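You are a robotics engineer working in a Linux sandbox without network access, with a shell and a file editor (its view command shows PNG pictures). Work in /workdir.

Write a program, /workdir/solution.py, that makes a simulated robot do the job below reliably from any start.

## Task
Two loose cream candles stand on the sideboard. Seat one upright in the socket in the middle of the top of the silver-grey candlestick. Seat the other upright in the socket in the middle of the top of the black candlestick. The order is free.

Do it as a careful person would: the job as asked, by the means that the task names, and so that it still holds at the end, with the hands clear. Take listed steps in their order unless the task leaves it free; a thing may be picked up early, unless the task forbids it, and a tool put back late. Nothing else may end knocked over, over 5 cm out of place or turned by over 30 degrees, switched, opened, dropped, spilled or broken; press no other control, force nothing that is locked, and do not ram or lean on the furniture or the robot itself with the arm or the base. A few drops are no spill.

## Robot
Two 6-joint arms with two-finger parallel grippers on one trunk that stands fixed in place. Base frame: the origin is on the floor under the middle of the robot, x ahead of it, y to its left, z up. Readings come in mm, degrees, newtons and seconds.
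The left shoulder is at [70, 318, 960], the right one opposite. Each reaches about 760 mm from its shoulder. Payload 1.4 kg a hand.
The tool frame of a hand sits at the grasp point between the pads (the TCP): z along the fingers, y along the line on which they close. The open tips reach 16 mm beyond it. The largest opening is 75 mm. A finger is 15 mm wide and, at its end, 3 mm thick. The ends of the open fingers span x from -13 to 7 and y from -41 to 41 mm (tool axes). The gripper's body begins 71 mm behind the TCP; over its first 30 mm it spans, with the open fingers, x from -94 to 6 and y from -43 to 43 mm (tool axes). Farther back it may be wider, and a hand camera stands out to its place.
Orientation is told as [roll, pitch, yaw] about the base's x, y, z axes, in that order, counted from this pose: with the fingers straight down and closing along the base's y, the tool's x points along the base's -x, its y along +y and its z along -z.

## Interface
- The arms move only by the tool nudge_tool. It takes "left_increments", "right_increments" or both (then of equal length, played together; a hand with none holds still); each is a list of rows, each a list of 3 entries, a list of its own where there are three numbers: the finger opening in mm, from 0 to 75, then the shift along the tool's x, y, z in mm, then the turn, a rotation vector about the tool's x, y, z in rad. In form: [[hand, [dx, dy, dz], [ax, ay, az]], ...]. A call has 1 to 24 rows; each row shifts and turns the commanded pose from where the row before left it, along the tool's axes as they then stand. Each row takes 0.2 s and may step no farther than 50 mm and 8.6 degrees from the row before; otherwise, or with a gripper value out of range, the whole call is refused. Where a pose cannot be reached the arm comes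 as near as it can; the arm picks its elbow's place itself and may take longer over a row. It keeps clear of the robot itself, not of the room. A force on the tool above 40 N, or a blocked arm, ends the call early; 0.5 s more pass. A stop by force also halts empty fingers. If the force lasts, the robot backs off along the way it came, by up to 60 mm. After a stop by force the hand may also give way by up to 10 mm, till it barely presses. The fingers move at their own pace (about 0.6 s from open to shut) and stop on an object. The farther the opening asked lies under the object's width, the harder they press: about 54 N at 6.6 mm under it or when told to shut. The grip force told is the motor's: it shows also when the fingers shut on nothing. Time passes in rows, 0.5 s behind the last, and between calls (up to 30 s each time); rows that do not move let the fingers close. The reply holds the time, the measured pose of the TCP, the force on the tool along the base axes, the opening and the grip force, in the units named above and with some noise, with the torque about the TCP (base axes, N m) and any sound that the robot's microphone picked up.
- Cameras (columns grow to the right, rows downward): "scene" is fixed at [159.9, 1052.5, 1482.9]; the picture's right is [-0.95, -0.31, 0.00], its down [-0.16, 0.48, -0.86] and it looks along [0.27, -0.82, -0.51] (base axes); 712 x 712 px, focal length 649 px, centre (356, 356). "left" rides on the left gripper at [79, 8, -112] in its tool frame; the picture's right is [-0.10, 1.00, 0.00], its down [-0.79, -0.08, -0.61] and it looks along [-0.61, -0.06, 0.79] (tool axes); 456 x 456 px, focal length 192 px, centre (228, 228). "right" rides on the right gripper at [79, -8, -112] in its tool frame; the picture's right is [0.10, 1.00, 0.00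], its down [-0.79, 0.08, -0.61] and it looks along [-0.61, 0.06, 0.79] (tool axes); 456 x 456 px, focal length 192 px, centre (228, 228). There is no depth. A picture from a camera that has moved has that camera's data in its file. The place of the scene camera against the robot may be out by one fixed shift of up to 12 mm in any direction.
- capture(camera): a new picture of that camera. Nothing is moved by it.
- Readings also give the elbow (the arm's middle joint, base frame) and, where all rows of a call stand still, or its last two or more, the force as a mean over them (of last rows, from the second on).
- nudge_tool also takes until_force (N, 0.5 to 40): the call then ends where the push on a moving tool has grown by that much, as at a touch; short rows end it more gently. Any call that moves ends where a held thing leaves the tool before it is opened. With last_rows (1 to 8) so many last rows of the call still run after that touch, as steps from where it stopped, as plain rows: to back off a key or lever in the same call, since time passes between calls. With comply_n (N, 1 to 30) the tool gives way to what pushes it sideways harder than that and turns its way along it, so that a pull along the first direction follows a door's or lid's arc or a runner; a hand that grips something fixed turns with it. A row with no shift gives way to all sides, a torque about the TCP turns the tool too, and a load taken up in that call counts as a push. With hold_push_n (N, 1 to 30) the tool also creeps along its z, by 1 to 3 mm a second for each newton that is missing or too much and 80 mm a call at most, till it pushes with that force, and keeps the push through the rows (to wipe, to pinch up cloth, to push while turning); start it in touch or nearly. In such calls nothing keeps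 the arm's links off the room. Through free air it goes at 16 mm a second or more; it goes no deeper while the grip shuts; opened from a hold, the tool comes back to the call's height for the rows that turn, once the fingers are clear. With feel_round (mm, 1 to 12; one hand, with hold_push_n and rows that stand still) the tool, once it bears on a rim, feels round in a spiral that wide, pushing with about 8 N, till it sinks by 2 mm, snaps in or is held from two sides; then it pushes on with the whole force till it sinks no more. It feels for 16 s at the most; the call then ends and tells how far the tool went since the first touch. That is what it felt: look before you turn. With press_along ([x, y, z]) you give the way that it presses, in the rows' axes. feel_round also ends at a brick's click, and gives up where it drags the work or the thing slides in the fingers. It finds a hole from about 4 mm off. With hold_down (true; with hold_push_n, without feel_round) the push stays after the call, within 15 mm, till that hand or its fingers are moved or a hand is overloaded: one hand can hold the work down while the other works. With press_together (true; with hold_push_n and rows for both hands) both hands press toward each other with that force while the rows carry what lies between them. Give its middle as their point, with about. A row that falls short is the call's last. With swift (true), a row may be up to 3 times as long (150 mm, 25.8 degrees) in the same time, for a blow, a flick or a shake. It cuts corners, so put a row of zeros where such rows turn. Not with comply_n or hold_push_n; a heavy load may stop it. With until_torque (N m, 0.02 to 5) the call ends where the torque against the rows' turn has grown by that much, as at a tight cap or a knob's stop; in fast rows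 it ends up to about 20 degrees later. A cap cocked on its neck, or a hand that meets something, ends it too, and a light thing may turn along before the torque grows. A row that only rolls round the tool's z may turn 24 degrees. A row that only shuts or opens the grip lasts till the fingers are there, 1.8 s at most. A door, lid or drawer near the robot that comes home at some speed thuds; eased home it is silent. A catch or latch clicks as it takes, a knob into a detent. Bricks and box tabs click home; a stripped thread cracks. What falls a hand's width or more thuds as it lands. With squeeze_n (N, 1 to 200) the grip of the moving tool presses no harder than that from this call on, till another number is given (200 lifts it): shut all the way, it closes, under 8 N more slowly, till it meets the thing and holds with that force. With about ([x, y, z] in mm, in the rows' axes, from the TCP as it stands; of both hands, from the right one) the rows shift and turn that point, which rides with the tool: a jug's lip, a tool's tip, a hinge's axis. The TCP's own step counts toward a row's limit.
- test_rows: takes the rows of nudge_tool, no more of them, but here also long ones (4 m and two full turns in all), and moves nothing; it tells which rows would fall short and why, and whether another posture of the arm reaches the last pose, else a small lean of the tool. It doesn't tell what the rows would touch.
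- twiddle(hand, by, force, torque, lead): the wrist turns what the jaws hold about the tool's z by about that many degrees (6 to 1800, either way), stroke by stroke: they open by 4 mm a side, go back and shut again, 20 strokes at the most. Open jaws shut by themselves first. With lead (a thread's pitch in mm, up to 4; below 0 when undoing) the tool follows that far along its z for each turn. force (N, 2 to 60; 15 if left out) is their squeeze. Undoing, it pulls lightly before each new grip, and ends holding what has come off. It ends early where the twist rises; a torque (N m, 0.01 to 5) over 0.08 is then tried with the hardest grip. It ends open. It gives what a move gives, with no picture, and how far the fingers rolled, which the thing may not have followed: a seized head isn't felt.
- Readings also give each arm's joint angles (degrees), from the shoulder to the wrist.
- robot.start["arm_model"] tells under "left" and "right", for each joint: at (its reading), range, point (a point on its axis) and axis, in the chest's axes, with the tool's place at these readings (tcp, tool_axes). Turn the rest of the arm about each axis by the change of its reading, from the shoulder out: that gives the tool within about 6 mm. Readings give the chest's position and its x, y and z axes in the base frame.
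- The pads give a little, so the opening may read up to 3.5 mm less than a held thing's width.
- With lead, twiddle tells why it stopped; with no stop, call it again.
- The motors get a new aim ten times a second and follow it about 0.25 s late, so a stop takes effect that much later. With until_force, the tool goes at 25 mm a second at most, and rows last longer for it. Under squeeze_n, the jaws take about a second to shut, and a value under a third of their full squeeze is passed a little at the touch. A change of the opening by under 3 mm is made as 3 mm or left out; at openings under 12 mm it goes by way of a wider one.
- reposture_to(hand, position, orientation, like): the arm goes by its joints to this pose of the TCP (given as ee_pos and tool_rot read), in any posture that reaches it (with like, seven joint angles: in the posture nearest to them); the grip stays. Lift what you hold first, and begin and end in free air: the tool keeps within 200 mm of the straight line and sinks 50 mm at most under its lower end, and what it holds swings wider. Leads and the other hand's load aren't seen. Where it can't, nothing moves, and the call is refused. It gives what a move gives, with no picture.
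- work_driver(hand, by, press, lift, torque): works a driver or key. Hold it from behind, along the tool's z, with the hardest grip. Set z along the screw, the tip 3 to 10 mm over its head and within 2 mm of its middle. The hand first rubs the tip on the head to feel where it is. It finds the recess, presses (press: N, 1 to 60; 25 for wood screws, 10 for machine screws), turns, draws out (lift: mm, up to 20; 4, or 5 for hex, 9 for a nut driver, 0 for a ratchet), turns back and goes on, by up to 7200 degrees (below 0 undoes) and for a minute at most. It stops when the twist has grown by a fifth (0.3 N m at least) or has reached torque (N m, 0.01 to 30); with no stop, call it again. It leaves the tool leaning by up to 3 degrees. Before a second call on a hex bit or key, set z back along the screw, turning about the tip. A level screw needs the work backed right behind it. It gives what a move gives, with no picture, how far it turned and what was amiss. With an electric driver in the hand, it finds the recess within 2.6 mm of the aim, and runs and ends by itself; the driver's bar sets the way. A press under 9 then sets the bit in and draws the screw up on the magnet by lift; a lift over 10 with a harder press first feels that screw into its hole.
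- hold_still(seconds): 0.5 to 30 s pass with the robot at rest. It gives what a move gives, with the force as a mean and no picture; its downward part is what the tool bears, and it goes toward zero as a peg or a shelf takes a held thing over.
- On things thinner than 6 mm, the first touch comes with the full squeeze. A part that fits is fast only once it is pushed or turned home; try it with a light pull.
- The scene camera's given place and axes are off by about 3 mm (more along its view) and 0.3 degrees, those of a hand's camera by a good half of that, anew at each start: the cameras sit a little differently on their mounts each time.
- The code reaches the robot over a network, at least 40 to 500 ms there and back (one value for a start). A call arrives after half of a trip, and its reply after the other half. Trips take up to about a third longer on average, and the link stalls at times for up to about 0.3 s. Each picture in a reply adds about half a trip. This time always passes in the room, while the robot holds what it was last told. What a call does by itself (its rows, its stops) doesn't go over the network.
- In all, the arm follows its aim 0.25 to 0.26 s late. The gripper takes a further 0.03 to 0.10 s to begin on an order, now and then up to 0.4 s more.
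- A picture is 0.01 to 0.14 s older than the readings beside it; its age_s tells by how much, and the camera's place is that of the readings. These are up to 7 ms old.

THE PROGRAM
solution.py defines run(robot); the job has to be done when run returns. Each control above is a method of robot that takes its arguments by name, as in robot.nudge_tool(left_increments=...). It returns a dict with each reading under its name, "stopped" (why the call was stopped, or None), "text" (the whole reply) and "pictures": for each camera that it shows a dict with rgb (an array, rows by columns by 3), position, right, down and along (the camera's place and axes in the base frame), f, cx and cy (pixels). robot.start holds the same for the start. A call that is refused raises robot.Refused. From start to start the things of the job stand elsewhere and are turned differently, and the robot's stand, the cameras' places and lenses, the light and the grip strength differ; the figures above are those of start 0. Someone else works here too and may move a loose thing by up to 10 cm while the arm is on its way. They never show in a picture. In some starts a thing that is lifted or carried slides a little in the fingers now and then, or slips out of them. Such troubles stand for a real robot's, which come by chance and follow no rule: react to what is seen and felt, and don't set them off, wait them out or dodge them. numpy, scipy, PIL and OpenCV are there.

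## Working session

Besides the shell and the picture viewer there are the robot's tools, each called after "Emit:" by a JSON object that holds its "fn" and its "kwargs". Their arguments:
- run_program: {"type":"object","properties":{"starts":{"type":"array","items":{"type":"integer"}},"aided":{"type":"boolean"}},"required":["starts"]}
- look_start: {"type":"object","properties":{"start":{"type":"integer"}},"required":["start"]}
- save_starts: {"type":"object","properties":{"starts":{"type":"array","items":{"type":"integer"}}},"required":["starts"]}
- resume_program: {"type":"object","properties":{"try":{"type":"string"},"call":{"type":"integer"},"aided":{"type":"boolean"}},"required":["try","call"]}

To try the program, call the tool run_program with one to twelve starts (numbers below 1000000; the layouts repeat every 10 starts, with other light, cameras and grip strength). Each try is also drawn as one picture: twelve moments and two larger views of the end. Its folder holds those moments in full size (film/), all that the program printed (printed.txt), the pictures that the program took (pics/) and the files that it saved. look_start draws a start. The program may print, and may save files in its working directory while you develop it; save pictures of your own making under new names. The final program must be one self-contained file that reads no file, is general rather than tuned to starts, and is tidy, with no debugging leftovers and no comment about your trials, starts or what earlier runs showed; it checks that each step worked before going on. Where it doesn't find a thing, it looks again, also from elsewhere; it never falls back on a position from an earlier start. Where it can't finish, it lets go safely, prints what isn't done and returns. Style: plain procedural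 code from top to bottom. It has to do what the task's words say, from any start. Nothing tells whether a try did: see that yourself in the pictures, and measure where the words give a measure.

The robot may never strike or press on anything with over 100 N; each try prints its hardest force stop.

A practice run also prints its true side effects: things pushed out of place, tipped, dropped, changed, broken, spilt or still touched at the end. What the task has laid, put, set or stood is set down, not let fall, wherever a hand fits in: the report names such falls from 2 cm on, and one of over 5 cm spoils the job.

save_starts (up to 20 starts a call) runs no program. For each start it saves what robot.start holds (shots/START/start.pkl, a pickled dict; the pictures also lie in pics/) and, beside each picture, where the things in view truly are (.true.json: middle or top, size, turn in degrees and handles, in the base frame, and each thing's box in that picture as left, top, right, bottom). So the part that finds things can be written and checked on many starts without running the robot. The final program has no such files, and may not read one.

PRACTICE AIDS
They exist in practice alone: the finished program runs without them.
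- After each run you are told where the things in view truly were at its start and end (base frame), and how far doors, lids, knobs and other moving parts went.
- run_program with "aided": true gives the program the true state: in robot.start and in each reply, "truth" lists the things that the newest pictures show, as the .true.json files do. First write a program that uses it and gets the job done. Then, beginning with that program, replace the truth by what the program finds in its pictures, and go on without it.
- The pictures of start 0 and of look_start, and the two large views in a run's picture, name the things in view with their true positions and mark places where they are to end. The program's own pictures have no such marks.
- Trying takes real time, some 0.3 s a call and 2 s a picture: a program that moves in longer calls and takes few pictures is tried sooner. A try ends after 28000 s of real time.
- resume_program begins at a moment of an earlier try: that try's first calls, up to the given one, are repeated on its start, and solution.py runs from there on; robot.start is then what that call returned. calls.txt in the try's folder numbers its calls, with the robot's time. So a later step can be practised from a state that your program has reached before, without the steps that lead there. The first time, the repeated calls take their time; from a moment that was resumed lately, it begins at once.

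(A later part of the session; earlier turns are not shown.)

Emit:
{"fn": "run_program", "kwargs": {"starts": [20310,31421,42532,53643,64754,75865,86976,97087,108198,219209,320315,431428]}}

```text
start 20310: the program ran to its end; ended at 155 s after 99 calls; force stops 0; side effects: none; picture: runs/023_start20310/film.png
truly, at the start (base frame, mm): candle middle [441.0, 383.0, 917.0], turned -172.0 degrees; candlestick middle [561.0, 437.0, 948.0], turned -1.0 degrees; candle middle [559.0, 186.0, 917.0], turned -32.0 degrees; candlestick middle [452.0, 77.0, 973.0], turned 82.0 degrees; potted orchid middle [561.0, -270.0, 1053.0], turned -90.0 degrees; sideboard top drawer middle [513.0, -250.0, 651.0], slid to 0.0 (shut 0.0, open 300.0); round ornament middle [550.0, 700.0, 965.0], turned -90.0 degrees
truly, at the end (base frame, mm): candle middle [561.0, 437.0, 1038.0], turned -171.0 degrees; candlestick middle [561.0, 437.0, 948.0], turned -1.0 degrees; candle middle [452.0, 78.0, 1088.0], turned -53.0 degrees; candlestick middle [452.0, 77.0, 973.0], turned 82.0 degrees; potted orchid middle [561.0, -270.0, 1053.0], turned -90.0 degrees
truly, parts that move: sideboard top drawer slides from 0 (shut) to 300 (open) mm: 0 at the start, 0 to 0 on the way, 0 at the end

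start 31421: the program ran to its end; ended at 133 s after 98 calls; force stops 0; side effects: none; picture: runs/023_start31421/film.png
truly, at the start (base frame, mm): candle middle [500.0, 86.0, 917.0], turned -108.0 degrees; candlestick middle [399.0, 141.0, 948.0], turned 63.0 degrees; candle middle [405.0, 18.0, 917.0], turned 63.0 degrees; candlestick middle [566.0, -164.0, 973.0], turned -140.0 degrees; potted orchid middle [462.0, -426.0, 1053.0], turned -90.0 degrees; sideboard top drawer middle [513.0, -250.0, 651.0], slid to 0.0 (shut 0.0, open 300.0); candlestick middle [520.0, -650.0, 938.0], turned -90.0 degrees; candle middle [520.0, -650.0, 1017.0], turned -90.0 degrees
truly, at the end (base frame, mm): candle middle [399.0, 141.0, 1038.0], turned -100.0 degrees; candlestick middle [399.0, 141.0, 948.0], turned 63.0 degrees; candle middle [567.0, -164.0, 1088.0], turned 36.0 degrees; candlestick middle [566.0, -164.0, 973.0], turned -140.0 degrees; potted orchid middle [462.0, -426.0, 1053.0], turned -90.0 degrees; candle middle [520.0, -650.0, 1017.0], turned -90.0 degrees
truly, parts that move: sideboard top drawer slides from 0 (shut) to 300 (open) mm: 0 at the start, 0 to 0 on the way, 0 at the end

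start 42532: the program ran to its end; ended at 163 s after 103 calls; force stops 0; side effects: none; picture: runs/023_start42532/film.png
truly, at the start (base frame, mm): candle middle [443.0, 335.0, 917.0], turned 113.0 degrees; candlestick middle [552.0, 185.0, 948.0], turned -166.0 degrees; candle middle [458.0, 177.0, 917.0], turned -99.0 degrees; candlestick middle [455.0, 79.0, 973.0], turned 100.0 degrees; potted orchid middle [561.0, -295.0, 1053.0], turned -90.0 degrees; sideboard top drawer middle [513.0, -200.0, 651.0], slid to 0.0 (shut 0.0, open 300.0); round ornament middle [550.0, 750.0, 965.0], turned -90.0 degrees; candlestick middle [520.0, -600.0, 938.0], turned -90.0 degrees; candle middle [520.0, -600.0, 1017.0], turned -90.0 degrees
truly, at the end (base frame, mm): candle middle [553.0, 185.0, 1038.0], turned 98.0 degrees; candlestick middle [552.0, 185.0, 948.0], turned -166.0 degrees; candle middle [456.0, 79.0, 1088.0], turned -110.0 degrees; candlestick middle [455.0, 79.0, 973.0], turned 100.0 degrees; potted orchid middle [561.0, -295.0, 1053.0], turned -90.0 degrees; candle middle [520.0, -600.0, 1017.0], turned -90.0 degrees
truly, parts that move: sideboard top drawer slides from 0 (shut) to 300 (open) mm: 0 at the start, 0 to 0 on the way, 0 at the end

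start 53643: the program ran to its end; ended at 132 s after 96 calls; force stops 0; side effects: none; picture: runs/023_start53643/film.png
truly, at the start (base frame, mm): candle middle [425.0, 211.0, 917.0], turned 6.0 degrees; candlestick middle [498.0, 293.0, 948.0], turned 96.0 degrees; candle middle [391.0, -33.0, 917.0], turned -146.0 degrees; candlestick middle [490.0, -46.0, 973.0], turned 139.0 degrees; potted orchid middle [463.0, -426.0, 1053.0], turned -90.0 degrees; sideboard top drawer middle [513.0, -250.0, 651.0], slid to 0.0 (shut 0.0, open 300.0); candlestick middle [520.0, -650.0, 938.0], turned -90.0 degrees; candle middle [520.0, -650.0, 1017.0], turned -90.0 degrees
truly, at the end (base frame, mm): candle middle [498.0, 293.0, 1038.0], turned 20.0 degrees; candlestick middle [498.0, 293.0, 948.0], turned 96.0 degrees; candle middle [490.0, -46.0, 1088.0], turned -157.0 degrees; candlestick middle [490.0, -46.0, 973.0], turned 139.0 degrees; potted orchid middle [463.0, -426.0, 1053.0], turned -90.0 degrees; candle middle [520.0, -650.0, 1017.0], turned -90.0 degrees
truly, parts that move: sideboard top drawer slides from 0 (shut) to 300 (open) mm: 0 at the start, 0 to 0 on the way, 0 at the end

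start 64754: the program ran to its end; ended at 125 s after 96 calls; force stops 0; side effects: none; picture: runs/023_start64754/film.png
truly, at the start (base frame, mm): candle middle [448.0, 78.0, 917.0], turned -63.0 degrees; candlestick middle [468.0, 217.0, 948.0], turned 30.0 degrees; candle middle [442.0, 133.0, 917.0], turned -33.0 degrees; candlestick middle [437.0, -78.0, 973.0], turned 116.0 degrees; potted orchid middle [561.0, -348.0, 1053.0], turned -90.0 degrees; sideboard top drawer middle [513.0, -300.0, 651.0], slid to 0.0 (shut 0.0, open 300.0); round ornament middle [550.0, 650.0, 965.0], turned -90.0 degrees
truly, at the end (base frame, mm): candle middle [468.0, 217.0, 1038.0], turned -51.0 degrees; candlestick middle [468.0, 217.0, 948.0], turned 30.0 degrees; candle middle [438.0, -77.0, 1088.0], turned -86.0 degrees; candlestick middle [437.0, -78.0, 973.0], turned 116.0 degrees; potted orchid middle [561.0, -348.0, 1053.0], turned -90.0 degrees
truly, parts that move: sideboard top drawer slides from 0 (shut) to 300 (open) mm: 0 at the start, 0 to 0 on the way, 0 at the end

start 75865: the program ran to its end; ended at 150 s after 114 calls; force stops 0; side effects: none; picture: runs/023_start75865/film.png
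truly, at the start (base frame, mm): candle middle [414.0, 108.0, 917.0], turned -14.0 degrees; candlestick middle [617.0, 29.0, 948.0], turned 177.0 degrees; candle middle [355.0, -163.0, 917.0], turned 145.0 degrees; candlestick middle [536.0, -126.0, 973.0], turned -124.0 degrees; potted orchid middle [511.0, -514.0, 1053.0], turned -90.0 degrees; candle middle [470.0, -700.0, 1017.0], turned -90.0 degrees; candlestick middle [470.0, -700.0, 938.0], turned -90.0 degrees; round ornament middle [500.0, 650.0, 965.0], turned -90.0 degrees
truly, at the end (base frame, mm): candle middle [617.0, 29.0, 1038.0], turned -9.0 degrees; candlestick middle [617.0, 29.0, 948.0], turned 177.0 degrees; candle middle [537.0, -127.0, 1088.0], turned 134.0 degrees; candlestick middle [536.0, -126.0, 973.0], turned -124.0 degrees; potted orchid middle [511.0, -514.0, 1053.0], turned -90.0 degrees
truly, parts that move: sideboard top drawer slides from 0 (shut) to 300 (open) mm: 0 at the start, 0 to 0 on the way, 0 at the end

start 86976: the program ran to its end; ended at 122 s after 100 calls; force stops 0; side effects: none; picture: runs/023_start86976/film.png
truly, at the start (base frame, mm): candle middle [420.0, 189.0, 917.0], turned 64.0 degrees; candlestick middle [512.0, 270.0, 948.0], turned -47.0 degrees; candle middle [484.0, 52.0, 917.0], turned 137.0 degrees; candlestick middle [519.0, -62.0, 973.0], turned 138.0 degrees; potted orchid middle [561.0, -363.0, 1053.0], turned -90.0 degrees; sideboard top drawer middle [513.0, -250.0, 651.0], slid to 0.0 (shut 0.0, open 300.0); candlestick middle [520.0, -650.0, 938.0], turned -90.0 degrees; candle middle [520.0, -650.0, 1017.0], turned -90.0 degrees
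truly, at the end (base frame, mm): candle middle [512.0, 270.0, 1038.0], turned 77.0 degrees; candlestick middle [512.0, 270.0, 948.0], turned -47.0 degrees; candle middle [519.0, -62.0, 1088.0], turned 127.0 degrees; candlestick middle [519.0, -62.0, 973.0], turned 138.0 degrees; potted orchid middle [561.0, -363.0, 1053.0], turned -90.0 degrees; candle middle [520.0, -650.0, 1017.0], turned -90.0 degrees
truly, parts that move: sideboard top drawer slides from 0 (shut) to 300 (open) mm: 0 at the start, 0 to 0 on the way, 0 at the end

start 97087: the program ran to its end; ended at 128 s after 96 calls; force stops 0; side effects: none; picture: runs/023_start97087/film.png
truly, at the start (base frame, mm): candle middle [619.0, 291.0, 917.0], turned -53.0 degrees; candlestick middle [664.0, 382.0, 948.0], turned -39.0 degrees; candle middle [549.0, 28.0, 917.0], turned 89.0 degrees; candlestick middle [635.0, -39.0, 973.0], turned -72.0 degrees; potted orchid middle [611.0, -333.0, 1053.0], turned -90.0 degrees; sideboard top drawer middle [563.0, -300.0, 651.0], slid to 0.0 (shut 0.0, open 300.0)
truly, at the end (base frame, mm): candle middle [664.0, 382.0, 1038.0], turned -41.0 degrees; candlestick middle [664.0, 382.0, 948.0], turned -39.0 degrees; candle middle [635.0, -39.0, 1088.0], turned 80.0 degrees; candlestick middle [635.0, -39.0, 973.0], turned -72.0 degrees; potted orchid middle [611.0, -333.0, 1053.0], turned -90.0 degrees
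truly, parts that move: sideboard top drawer slides from 0 (shut) to 300 (open) mm: 0 at the start, 0 to 0 on the way, 0 at the end

start 108198: the program ran to its end; ended at 130 s after 96 calls; force stops 0; side effects: none; picture: runs/023_start108198/film.png
truly, at the start (base frame, mm): candle middle [360.0, 42.0, 917.0], turned 174.0 degrees; candlestick middle [706.0, 200.0, 948.0], turned 62.0 degrees; candle middle [453.0, -223.0, 917.0], turned 27.0 degrees; candlestick middle [535.0, -106.0, 973.0], turned 95.0 degrees; potted orchid middle [561.0, -468.0, 1053.0], turned -90.0 degrees; sideboard top drawer middle [513.0, -250.0, 651.0], slid to 0.0 (shut 0.0, open 300.0)
truly, at the end (base frame, mm): candle middle [706.0, 200.0, 1038.0], turned -156.0 degrees; candlestick middle [706.0, 200.0, 948.0], turned 62.0 degrees; candle middle [536.0, -106.0, 1088.0], turned 43.0 degrees; candlestick middle [535.0, -106.0, 973.0], turned 95.0 degrees; potted orchid middle [561.0, -468.0, 1053.0], turned -90.0 degrees
truly, parts that move: sideboard top drawer slides from 0 (shut) to 300 (open) mm: 0 at the start, 0 to 0 on the way, 0 at the end

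start 219209: the program ran to its end; ended at 147 s after 96 calls; force stops 0; side effects: none; picture: runs/023_start219209/film.png
truly, at the start (base frame, mm): candle middle [504.0, 58.0, 917.0], turned 168.0 degrees; candlestick middle [533.0, 288.0, 948.0], turned -42.0 degrees; candle middle [464.0, -31.0, 917.0], turned -161.0 degrees; candlestick middle [545.0, -40.0, 973.0], turned 45.0 degrees; potted orchid middle [513.0, -426.0, 1053.0], turned -90.0 degrees; sideboard top drawer middle [513.0, -250.0, 651.0], slid to 0.0 (shut 0.0, open 300.0); candlestick middle [520.0, -650.0, 938.0], turned -90.0 degrees; candle middle [520.0, -650.0, 1017.0], turned -90.0 degrees
truly, at the end (base frame, mm): candle middle [532.0, 288.0, 1038.0], turned -163.0 degrees; candlestick middle [533.0, 288.0, 948.0], turned -42.0 degrees; candle middle [545.0, -40.0, 1088.0], turned -162.0 degrees; candlestick middle [545.0, -40.0, 973.0], turned 45.0 degrees; potted orchid middle [513.0, -426.0, 1053.0], turned -90.0 degrees; candle middle [520.0, -650.0, 1017.0], turned -90.0 degrees
truly, parts that move: sideboard top drawer slides from 0 (shut) to 300 (open) mm: 0 at the start, 0 to 0 on the way, 0 at the end

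start 320315: the program ran to its end; ended at 139 s after 101 calls; force stops 0; side effects: none; picture: runs/023_start320315/film.png
truly, at the start (base frame, mm): candle middle [414.0, 108.0, 917.0], turned -14.0 degrees; candlestick middle [617.0, 29.0, 948.0], turned 177.0 degrees; candle middle [355.0, -163.0, 917.0], turned 145.0 degrees; candlestick middle [536.0, -126.0, 973.0], turned -124.0 degrees; potted orchid middle [511.0, -514.0, 1053.0], turned -90.0 degrees; candle middle [470.0, -700.0, 1017.0], turned -90.0 degrees; candlestick middle [470.0, -700.0, 938.0], turned -90.0 degrees; round ornament middle [500.0, 650.0, 965.0], turned -90.0 degrees
truly, at the end (base frame, mm): candle middle [617.0, 29.0, 1038.0], turned -10.0 degrees; candlestick middle [617.0, 29.0, 948.0], turned 177.0 degrees; candle middle [537.0, -125.0, 1088.0], turned 138.0 degrees; candlestick middle [536.0, -126.0, 973.0], turned -124.0 degrees; potted orchid middle [511.0, -514.0, 1053.0], turned -90.0 degrees
truly, parts that move: sideboard top drawer slides from 0 (shut) to 300 (open) mm: 0 at the start, 0 to 0 on the way, 0 at the end

start 431428: the program ran to its end; ended at 130 s after 113 calls; force stops 0; side effects: none; picture: runs/023_start431428/film.png
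truly, at the start (base frame, mm): candle middle [360.0, 42.0, 917.0], turned 174.0 degrees; candlestick middle [706.0, 200.0, 948.0], turned 62.0 degrees; candle middle [453.0, -223.0, 917.0], turned 27.0 degrees; candlestick middle [535.0, -106.0, 973.0], turned 95.0 degrees; potted orchid middle [561.0, -468.0, 1053.0], turned -90.0 degrees; sideboard top drawer middle [513.0, -250.0, 651.0], slid to 0.0 (shut 0.0, open 300.0)
truly, at the end (base frame, mm): candle middle [705.0, 200.0, 1038.0], turned -167.0 degrees; candlestick middle [706.0, 200.0, 948.0], turned 62.0 degrees; candle middle [535.0, -105.0, 1088.0], turned 40.0 degrees; candlestick middle [535.0, -106.0, 973.0], turned 95.0 degrees; potted orchid middle [561.0, -468.0, 1053.0], turned -90.0 degrees
truly, parts that move: sideboard top drawer slides from 0 (shut) to 300 (open) mm: 0 at the start, 0 to 0 on the way, 0 at the end
```

View /workdir/runs/023_start75865/film.png

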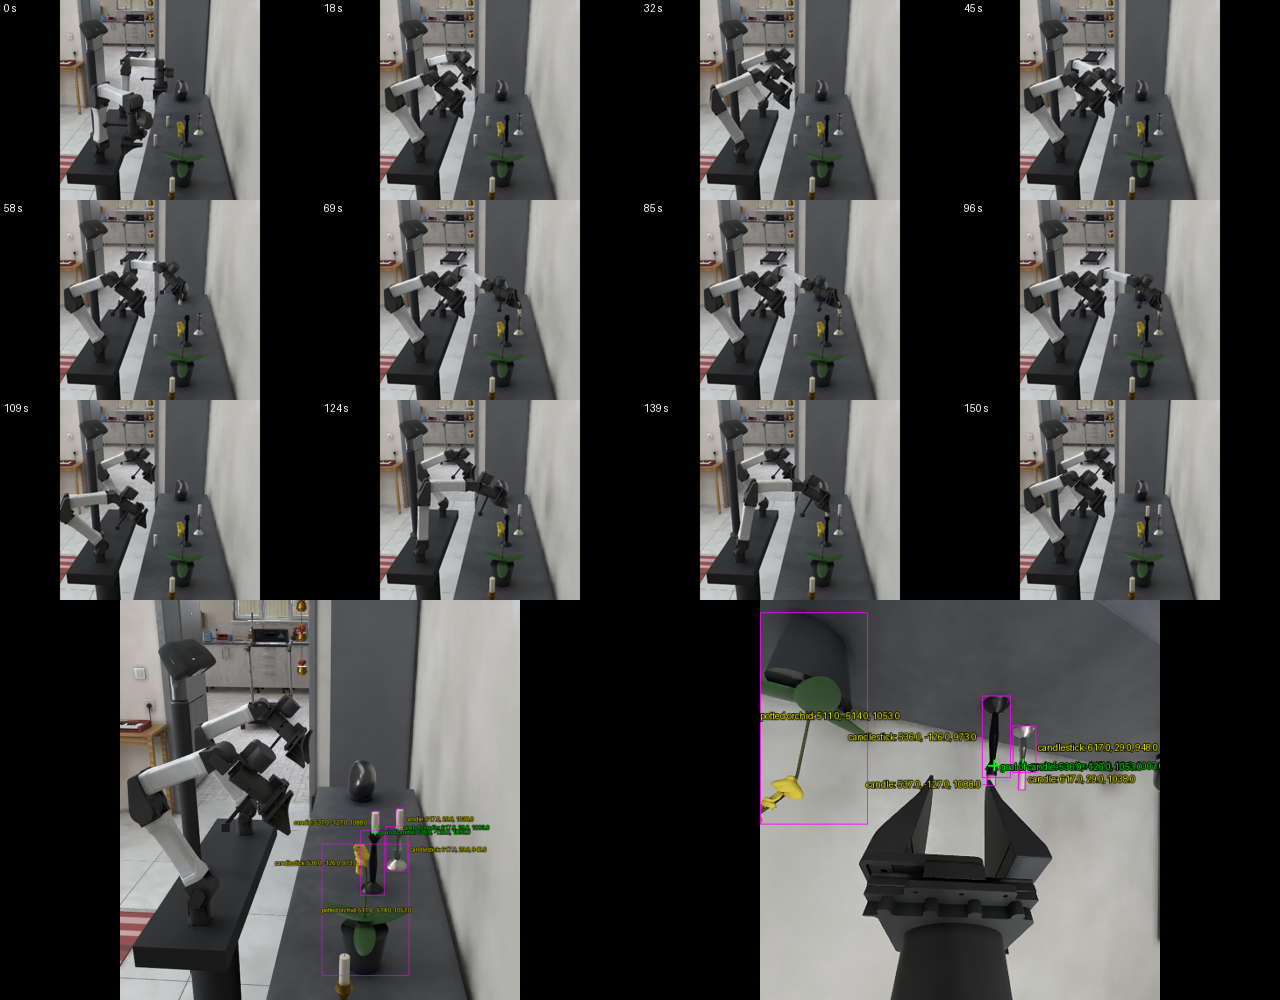

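```bash
cd /workdir && for d in runs/023_*; do echo "$d: $(wc -c < $d/printed.txt) $(cat $d/printed.txt | head -5)"; done
```

```text
runs/023_start108198: 0 
runs/023_start20310: 0 
runs/023_start219209: 0 
runs/023_start31421: 0 
runs/023_start320315: 0 
runs/023_start42532: 0 
runs/023_start431428: 0 
runs/023_start53643: 0 
runs/023_start64754: 0 
runs/023_start75865: 0 
runs/023_start86976: 0 
runs/023_start97087: 0 
```

Emit:
{"fn": "run_program", "kwargs": {"starts": [502170,613281,724392,835403,946514,157625,268736,379847,480958,591069,702775,813888]}}

```text
start 502170: the program ran to its end; ended at 121 s after 99 calls; force stops 0; side effects: none; picture: runs/024_start502170/film.png
truly, at the start (base frame, mm): candle middle [441.0, 383.0, 917.0], turned -172.0 degrees; candlestick middle [561.0, 437.0, 948.0], turned -1.0 degrees; candle middle [559.0, 186.0, 917.0], turned -32.0 degrees; candlestick middle [452.0, 77.0, 973.0], turned 82.0 degrees; potted orchid middle [561.0, -270.0, 1053.0], turned -90.0 degrees; sideboard top drawer middle [513.0, -250.0, 651.0], slid to 0.0 (shut 0.0, open 300.0); round ornament middle [550.0, 700.0, 965.0], turned -90.0 degrees
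truly, at the end (base frame, mm): candle middle [562.0, 438.0, 1038.0], turned -171.0 degrees; candlestick middle [561.0, 437.0, 948.0], turned -1.0 degrees; candle middle [452.0, 77.0, 1088.0], turned -49.0 degrees; candlestick middle [452.0, 77.0, 973.0], turned 82.0 degrees; potted orchid middle [561.0, -270.0, 1053.0], turned -90.0 degrees
truly, parts that move: sideboard top drawer slides from 0 (shut) to 300 (open) mm: 0 at the start, 0 to 0 on the way, 0 at the end

start 613281: the program ran to its end; ended at 136 s after 104 calls; force stops 0; side effects: none; picture: runs/024_start613281/film.png
truly, at the start (base frame, mm): candle middle [500.0, 86.0, 917.0], turned -108.0 degrees; candlestick middle [399.0, 141.0, 948.0], turned 63.0 degrees; candle middle [405.0, 18.0, 917.0], turned 63.0 degrees; candlestick middle [566.0, -164.0, 973.0], turned -140.0 degrees; potted orchid middle [462.0, -426.0, 1053.0], turned -90.0 degrees; sideboard top drawer middle [513.0, -250.0, 651.0], slid to 0.0 (shut 0.0, open 300.0); candlestick middle [520.0, -650.0, 938.0], turned -90.0 degrees
truly, at the end (base frame, mm): candle middle [399.0, 142.0, 1038.0], turned -103.0 degrees; candlestick middle [399.0, 141.0, 948.0], turned 63.0 degrees; candle middle [567.0, -164.0, 1088.0], turned 36.0 degrees; candlestick middle [566.0, -164.0, 973.0], turned -140.0 degrees; potted orchid middle [462.0, -426.0, 1053.0], turned -90.0 degrees
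truly, parts that move: sideboard top drawer slides from 0 (shut) to 300 (open) mm: 0 at the start, 0 to 0 on the way, 0 at the end

start 724392: the program ran to its end; ended at 115 s after 96 calls; force stops 0; side effects: none; picture: runs/024_start724392/film.png
truly, at the start (base frame, mm): candle middle [443.0, 335.0, 917.0], turned 113.0 degrees; candlestick middle [552.0, 185.0, 948.0], turned -166.0 degrees; candle middle [458.0, 177.0, 917.0], turned -99.0 degrees; candlestick middle [455.0, 79.0, 973.0], turned 100.0 degrees; potted orchid middle [561.0, -295.0, 1053.0], turned -90.0 degrees; sideboard top drawer middle [513.0, -200.0, 651.0], slid to 0.0 (shut 0.0, open 300.0); candlestick middle [520.0, -600.0, 938.0], turned -90.0 degrees; candle middle [520.0, -600.0, 1017.0], turned -90.0 degrees
truly, at the end (base frame, mm): candle middle [552.0, 185.0, 1038.0], turned 96.0 degrees; candlestick middle [552.0, 185.0, 948.0], turned -166.0 degrees; candle middle [455.0, 79.0, 1088.0], turned -113.0 degrees; candlestick middle [455.0, 79.0, 973.0], turned 100.0 degrees; potted orchid middle [561.0, -295.0, 1053.0], turned -90.0 degrees; candle middle [520.0, -600.0, 1017.0], turned -90.0 degrees
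truly, parts that move: sideboard top drawer slides from 0 (shut) to 300 (open) mm: 0 at the start, 0 to 0 on the way, 0 at the end

start 835403: the program ran to its end; ended at 121 s after 96 calls; force stops 0; side effects: none; picture: runs/024_start835403/film.png
truly, at the start (base frame, mm): candle middle [425.0, 211.0, 917.0], turned 6.0 degrees; candlestick middle [498.0, 293.0, 948.0], turned 96.0 degrees; candle middle [391.0, -33.0, 917.0], turned -146.0 degrees; candlestick middle [490.0, -46.0, 973.0], turned 139.0 degrees; potted orchid middle [463.0, -426.0, 1053.0], turned -90.0 degrees; sideboard top drawer middle [513.0, -250.0, 651.0], slid to 0.0 (shut 0.0, open 300.0); candlestick middle [520.0, -650.0, 938.0], turned -90.0 degrees; candle middle [520.0, -650.0, 1017.0], turned -90.0 degrees
truly, at the end (base frame, mm): candle middle [499.0, 293.0, 1038.0], turned 22.0 degrees; candlestick middle [498.0, 293.0, 948.0], turned 96.0 degrees; candle middle [491.0, -46.0, 1088.0], turned -163.0 degrees; candlestick middle [490.0, -46.0, 973.0], turned 139.0 degrees; potted orchid middle [463.0, -426.0, 1053.0], turned -90.0 degrees; candle middle [520.0, -650.0, 1017.0], turned -90.0 degrees
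truly, parts that move: sideboard top drawer slides from 0 (shut) to 300 (open) mm: 0 at the start, 0 to 0 on the way, 0 at the end

start 946514: the program ran to its end; ended at 143 s after 102 calls; force stops 0; side effects: none; picture: runs/024_start946514/film.png
truly, at the start (base frame, mm): candle middle [448.0, 78.0, 917.0], turned -63.0 degrees; candlestick middle [468.0, 217.0, 948.0], turned 30.0 degrees; candle middle [442.0, 133.0, 917.0], turned -33.0 degrees; candlestick middle [437.0, -78.0, 973.0], turned 116.0 degrees; potted orchid middle [561.0, -348.0, 1053.0], turned -90.0 degrees; sideboard top drawer middle [513.0, -300.0, 651.0], slid to 0.0 (shut 0.0, open 300.0); round ornament middle [550.0, 650.0, 965.0], turned -90.0 degrees
truly, at the end (base frame, mm): candle middle [468.0, 217.0, 1038.0], turned -51.0 degrees; candlestick middle [468.0, 217.0, 948.0], turned 30.0 degrees; candle middle [437.0, -78.0, 1088.0], turned -85.0 degrees; candlestick middle [437.0, -78.0, 973.0], turned 116.0 degrees; potted orchid middle [561.0, -348.0, 1053.0], turned -90.0 degrees
truly, parts that move: sideboard top drawer slides from 0 (shut) to 300 (open) mm: 0 at the start, 0 to 0 on the way, 0 at the end

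start 157625: the program ran to its end; ended at 123 s after 97 calls; force stops 0; side effects: none; picture: runs/024_start157625/film.png
truly, at the start (base frame, mm): candle middle [414.0, 108.0, 917.0], turned -14.0 degrees; candlestick middle [617.0, 29.0, 948.0], turned 177.0 degrees; candle middle [355.0, -163.0, 917.0], turned 145.0 degrees; candlestick middle [536.0, -126.0, 973.0], turned -124.0 degrees; potted orchid middle [511.0, -514.0, 1053.0], turned -90.0 degrees; candle middle [470.0, -700.0, 1017.0], turned -90.0 degrees; candlestick middle [470.0, -700.0, 938.0], turned -90.0 degrees; round ornament middle [500.0, 650.0, 965.0], turned -90.0 degrees
truly, at the end (base frame, mm): candle middle [617.0, 30.0, 1038.0], turned -8.0 degrees; candlestick middle [617.0, 29.0, 948.0], turned 177.0 degrees; candle middle [537.0, -126.0, 1088.0], turned 135.0 degrees; candlestick middle [536.0, -126.0, 973.0], turned -124.0 degrees; potted orchid middle [511.0, -514.0, 1053.0], turned -90.0 degrees
truly, parts that move: sideboard top drawer slides from 0 (shut) to 300 (open) mm: 0 at the start, 0 to 0 on the way, 0 at the end

start 268736: the program ran to its end; ended at 124 s after 100 calls; force stops 0; side effects: none; picture: runs/024_start268736/film.png
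truly, at the start (base frame, mm): candle middle [420.0, 189.0, 917.0], turned 64.0 degrees; candlestick middle [512.0, 270.0, 948.0], turned -47.0 degrees; candle middle [484.0, 52.0, 917.0], turned 137.0 degrees; candlestick middle [519.0, -62.0, 973.0], turned 138.0 degrees; potted orchid middle [561.0, -363.0, 1053.0], turned -90.0 degrees; sideboard top drawer middle [513.0, -250.0, 651.0], slid to 0.0 (shut 0.0, open 300.0)
truly, at the end (base frame, mm): candle middle [512.0, 269.0, 1038.0], turned 76.0 degrees; candlestick middle [512.0, 270.0, 948.0], turned -47.0 degrees; candle middle [519.0, -63.0, 1088.0], turned 143.0 degrees; candlestick middle [519.0, -62.0, 973.0], turned 138.0 degrees; potted orchid middle [561.0, -363.0, 1053.0], turned -90.0 degrees
truly, parts that move: sideboard top drawer slides from 0 (shut) to 300 (open) mm: 0 at the start, 0 to 0 on the way, 0 at the end

start 379847: the program ran to its end; ended at 127 s after 102 calls; force stops 0; side effects: none; picture: runs/024_start379847/film.png
truly, at the start (base frame, mm): candle middle [619.0, 291.0, 917.0], turned -53.0 degrees; candlestick middle [664.0, 382.0, 948.0], turned -39.0 degrees; candle middle [549.0, 28.0, 917.0], turned 89.0 degrees; candlestick middle [635.0, -39.0, 973.0], turned -72.0 degrees; potted orchid middle [611.0, -333.0, 1053.0], turned -90.0 degrees; sideboard top drawer middle [563.0, -300.0, 651.0], slid to 0.0 (shut 0.0, open 300.0)
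truly, at the end (base frame, mm): candle middle [664.0, 382.0, 1038.0], turned -46.0 degrees; candlestick middle [664.0, 382.0, 948.0], turned -39.0 degrees; candle middle [635.0, -39.0, 1088.0], turned 80.0 degrees; candlestick middle [635.0, -39.0, 973.0], turned -72.0 degrees; potted orchid middle [611.0, -333.0, 1053.0], turned -90.0 degrees
truly, parts that move: sideboard top drawer slides from 0 (shut) to 300 (open) mm: 0 at the start, 0 to 0 on the way, 0 at the end

start 480958: the program ran to its end; ended at 151 s after 131 calls; force stops 0; side effects: none; picture: runs/024_start480958/film.png
truly, at the start (base frame, mm): candle middle [360.0, 42.0, 917.0], turned 174.0 degrees; candlestick middle [706.0, 200.0, 948.0], turned 62.0 degrees; candle middle [453.0, -223.0, 917.0], turned 27.0 degrees; candlestick middle [535.0, -106.0, 973.0], turned 95.0 degrees; potted orchid middle [561.0, -468.0, 1053.0], turned -90.0 degrees; sideboard top drawer middle [513.0, -250.0, 651.0], slid to 0.0 (shut 0.0, open 300.0)
truly, at the end (base frame, mm): candle middle [705.0, 201.0, 1038.0], turned -156.0 degrees; candlestick middle [705.0, 200.0, 948.0], turned 62.0 degrees; candle middle [535.0, -106.0, 1088.0], turned 39.0 degrees; candlestick middle [535.0, -106.0, 973.0], turned 95.0 degrees; potted orchid middle [561.0, -468.0, 1053.0], turned -90.0 degrees
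truly, parts that move: sideboard top drawer slides from 0 (shut) to 300 (open) mm: 0 at the start, 0 to 0 on the way, 0 at the end

start 591069: the program ran to its end; ended at 127 s after 100 calls; force stops 0; side effects: none; picture: runs/024_start591069/film.png
truly, at the start (base frame, mm): candle middle [504.0, 58.0, 917.0], turned 168.0 degrees; candlestick middle [533.0, 288.0, 948.0], turned -42.0 degrees; candle middle [464.0, -31.0, 917.0], turned -161.0 degrees; candlestick middle [545.0, -40.0, 973.0], turned 45.0 degrees; potted orchid middle [513.0, -426.0, 1053.0], turned -90.0 degrees; sideboard top drawer middle [513.0, -250.0, 651.0], slid to 0.0 (shut 0.0, open 300.0); candlestick middle [520.0, -650.0, 938.0], turned -90.0 degrees; candle middle [520.0, -650.0, 1017.0], turned -90.0 degrees
truly, at the end (base frame, mm): candle middle [534.0, 288.0, 1038.0], turned -162.0 degrees; candlestick middle [533.0, 288.0, 948.0], turned -42.0 degrees; candle middle [545.0, -40.0, 1088.0], turned -158.0 degrees; candlestick middle [545.0, -40.0, 973.0], turned 45.0 degrees; potted orchid middle [513.0, -426.0, 1053.0], turned -90.0 degrees; candle middle [520.0, -650.0, 1017.0], turned -90.0 degrees
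truly, parts that move: sideboard top drawer slides from 0 (shut) to 300 (open) mm: 0 at the start, 0 to 0 on the way, 0 at the end

start 702775: the program ran to its end; ended at 133 s after 97 calls; force stops 0; side effects: none; picture: runs/024_start702775/film.png
truly, at the start (base frame, mm): candle middle [414.0, 108.0, 917.0], turned -14.0 degrees; candlestick middle [617.0, 29.0, 948.0], turned 177.0 degrees; candle middle [355.0, -163.0, 917.0], turned 145.0 degrees; candlestick middle [536.0, -126.0, 973.0], turned -124.0 degrees; potted orchid middle [511.0, -514.0, 1053.0], turned -90.0 degrees; candle middle [470.0, -700.0, 1017.0], turned -90.0 degrees; candlestick middle [470.0, -700.0, 938.0], turned -90.0 degrees; round ornament middle [500.0, 650.0, 965.0], turned -90.0 degrees
truly, at the end (base frame, mm): candle middle [616.0, 30.0, 1038.0], turned -8.0 degrees; candlestick middle [617.0, 29.0, 948.0], turned 177.0 degrees; candle middle [537.0, -126.0, 1088.0], turned 137.0 degrees; candlestick middle [536.0, -126.0, 973.0], turned -124.0 degrees; potted orchid middle [511.0, -514.0, 1053.0], turned -90.0 degrees
truly, parts that move: sideboard top drawer slides from 0 (shut) to 300 (open) mm: 0 at the start, 0 to 0 on the way, 0 at the end

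start 813888: the program ran to its end; ended at 123 s after 96 calls; force stops 0; side effects: none; picture: runs/024_start813888/film.png
truly, at the start (base frame, mm): candle middle [360.0, 42.0, 917.0], turned 174.0 degrees; candlestick middle [706.0, 200.0, 948.0], turned 62.0 degrees; candle middle [453.0, -223.0, 917.0], turned 27.0 degrees; candlestick middle [535.0, -106.0, 973.0], turned 95.0 degrees; potted orchid middle [561.0, -468.0, 1053.0], turned -90.0 degrees; sideboard top drawer middle [513.0, -250.0, 651.0], slid to 0.0 (shut 0.0, open 300.0); candlestick middle [520.0, -650.0, 938.0], turned -90.0 degrees
truly, at the end (base frame, mm): candle middle [705.0, 201.0, 1038.0], turned -156.0 degrees; candlestick middle [706.0, 200.0, 948.0], turned 62.0 degrees; candle middle [536.0, -105.0, 1088.0], turned 40.0 degrees; candlestick middle [535.0, -106.0, 973.0], turned 95.0 degrees; potted orchid middle [561.0, -468.0, 1053.0], turned -90.0 degrees
truly, parts that move: sideboard top drawer slides from 0 (shut) to 300 (open) mm: 0 at the start, 0 to 0 on the way, 0 at the end
```

View /workdir/runs/024_start480958/film.png

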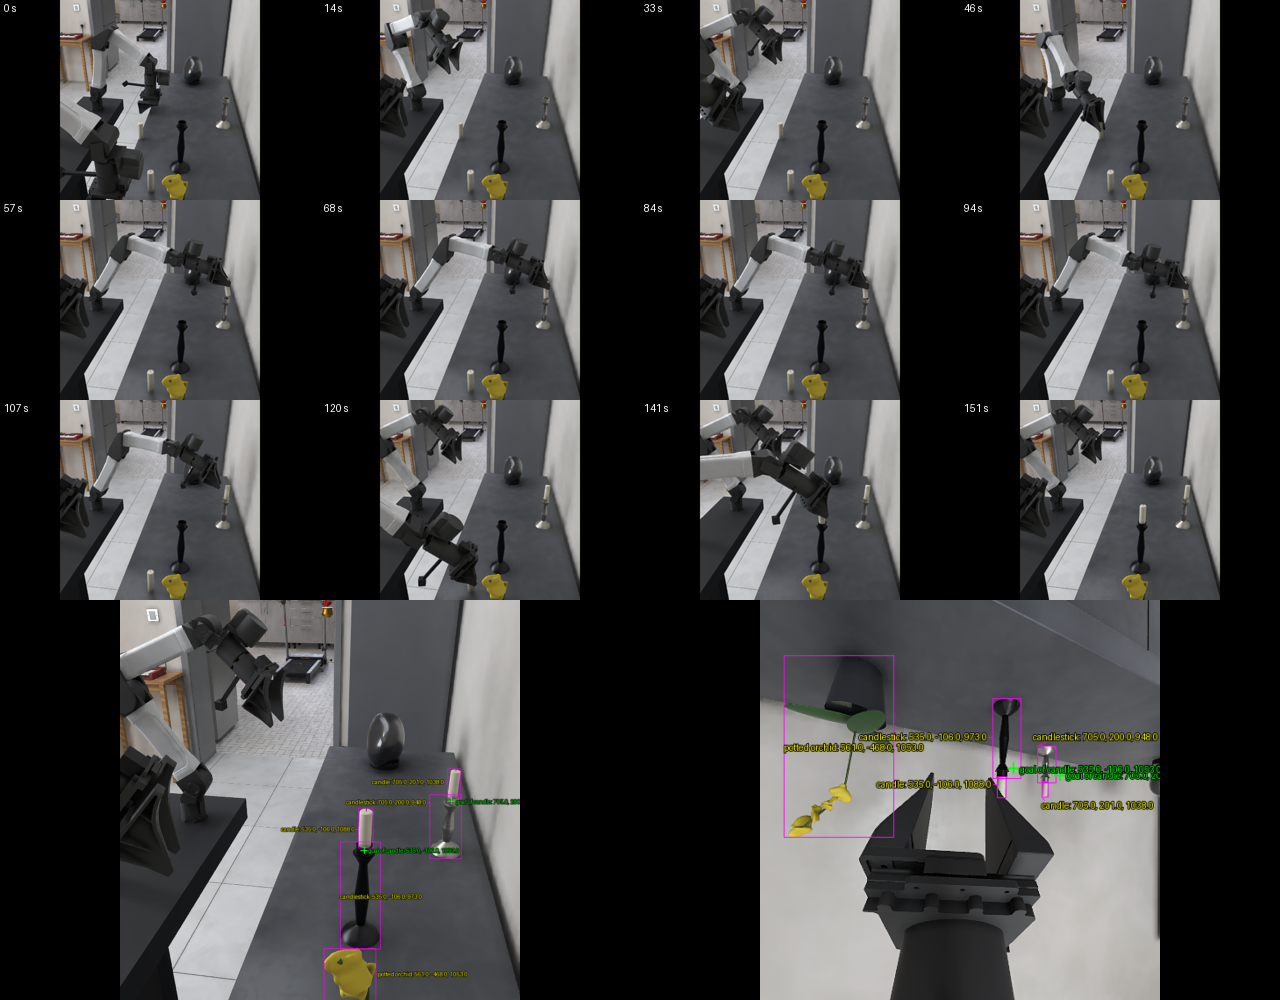

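```bash
cd /workdir && for d in runs/024_*; do echo "$d: $(wc -c < $d/printed.txt) $(cat $d/printed.txt | head -5)"; done; md5sum solution.py bak/final_a.py; cut -c1-150 runs/024_start480958/calls.txt | sed -n 28,125p | awk '{printf "%s | ", substr($0,1,48)} NR%3==0 {print ""}'
```

```text
runs/024_start157625: 0 
runs/024_start268736: 0 
runs/024_start379847: 0 
runs/024_start480958: 0 
runs/024_start502170: 0 
runs/024_start591069: 0 
runs/024_start613281: 0 
runs/024_start702775: 0 
runs/024_start724392: 0 
runs/024_start813888: 0 
runs/024_start835403: 0 
runs/024_start946514: 0 
dedd58b7809836ef3622de1ea9ccb99c  solution.py
dedd58b7809836ef3622de1ea9ccb99c  bak/final_a.py
28 46.2 s capture | 29 47.6 s nudge_tool | 30 47.9 s capture | 
31 51.5 s nudge_tool | 32 51.6 s capture | 33 54.6 s nudge_tool | 
34 54.7 s capture | 35 55.9 s nudge_tool | 36 56.9 s nudge_tool | 
37 57.0 s capture | 38 58.0 s nudge_tool | 39 58.1 s capture | 
40 59.3 s nudge_tool | 41 60.3 s nudge_tool | 42 61.3 s nudge_tool | 
43 62.4 s nudge_tool | 44 63.4 s nudge_tool | 45 64.4 s nudge_tool | 
46 65.4 s nudge_tool | 47 66.4 s nudge_tool | 48 67.4 s nudge_tool | 
49 68.4 s nudge_tool | 50 69.4 s nudge_tool | 51 69.5 s capture | 
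52 71.3 s nudge_tool | 53 72.5 s nudge_tool | 54 73.5 s nudge_tool | 
55 73.6 s capture | 56 74.7 s nudge_tool | 57 74.8 s capture | 
58 75.9 s nudge_tool | 59 76.9 s nudge_tool | 60 77.9 s nudge_tool | 
61 78.9 s nudge_tool | 62 79.9 s nudge_tool | 63 80.9 s nudge_tool | 
64 81.9 s nudge_tool | 65 82.9 s nudge_tool | 66 83.9 s nudge_tool | 
67 84.9 s nudge_tool | 68 85.0 s capture | 69 86.7 s nudge_tool | 
70 88.0 s nudge_tool | 71 89.0 s nudge_tool | 72 89.1 s capture | 
73 90.2 s nudge_tool | 74 90.3 s capture | 75 91.4 s nudge_tool | 
76 92.4 s nudge_tool | 77 93.4 s nudge_tool | 78 94.4 s nudge_tool | 
79 95.4 s nudge_tool | 80 96.4 s nudge_tool | 81 97.4 s nudge_tool | 
82 98.4 s nudge_tool | 83 99.4 s nudge_tool | 84 100.4 s nudge_tool | 
85 101.4 s nudge_tool | 86 102.4 s nudge_tool | 87 103.5 s nudge_tool | 
88 103.6 s capture | 89 105.1 s nudge_tool | 90 106.9 s nudge_tool | 
91 107.0 s capture | 92 111.2 s nudge_tool | 93 113.7 s nudge_tool | 
94 113.8 s capture | 95 115.6 s nudge_tool | 96 115.7 s capture | 
97 117.6 s nudge_tool | 98 117.7 s capture | 99 120.0 s nudge_tool | 
100 120.1 s capture | 101 121.6 s nudge_tool | 102 121.7 s capture | 
103 124.5 s nudge_tool | 104 124.6 s capture | 105 126.8 s nudge_tool | 
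106 126.9 s capture | 107 128.0 s nudge_tool | 108 129.0 s nudge_tool | 
109 129.1 s capture | 110 130.3 s nudge_tool | 111 130.4 s capture | 
112 131.5 s nudge_tool | 113 132.5 s nudge_tool | 114 133.5 s nudge_tool | 
115 134.5 s nudge_tool | 116 135.5 s nudge_tool | 117 136.5 s nudge_tool | 
118 137.5 s nudge_tool | 119 138.5 s nudge_tool | 120 139.5 s nudge_tool | 
121 140.5 s nudge_tool | 122 141.5 s nudge_tool | 123 142.5 s nudge_tool | 
124 143.5 s nudge_tool | 125 143.5 s capture | 
```

```bash
cd /workdir && python3 - <<'E'
import glob, itertools
for d in sorted(glob.glob('runs/02[34]_*')):
    k=[l.split()[3] for l in open(d+'/calls.txt') if len(l.split())>3]
    r=[len(list(g)) for a,g in itertools.groupby(k) if a=='nudge_tool']
    print(d, [n for n in r[1:] if n>=5])
E
```

```text
runs/023_start108198 [13, 13]
runs/023_start20310 [13, 13]
runs/023_start219209 [13, 13]
runs/023_start31421 [13, 13]
runs/023_start320315 [13, 13]
runs/023_start42532 [13, 13]
runs/023_start431428 [10, 13, 13]
runs/023_start53643 [13, 13]
runs/023_start64754 [13, 13]
runs/023_start75865 [10, 13, 13]
runs/023_start86976 [13, 13]
runs/023_start97087 [13, 13]
runs/024_start157625 [13, 13]
runs/024_start268736 [13, 13]
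runs/024_start379847 [13, 13]
runs/024_start480958 [11, 10, 13, 13]
runs/024_start502170 [13, 13]
runs/024_start591069 [13, 13]
runs/024_start613281 [13, 13]
runs/024_start702775 [13, 13]
runs/024_start724392 [13, 13]
runs/024_start813888 [13, 13]
runs/024_start835403 [13, 13]
runs/024_start946514 [13, 13]
```

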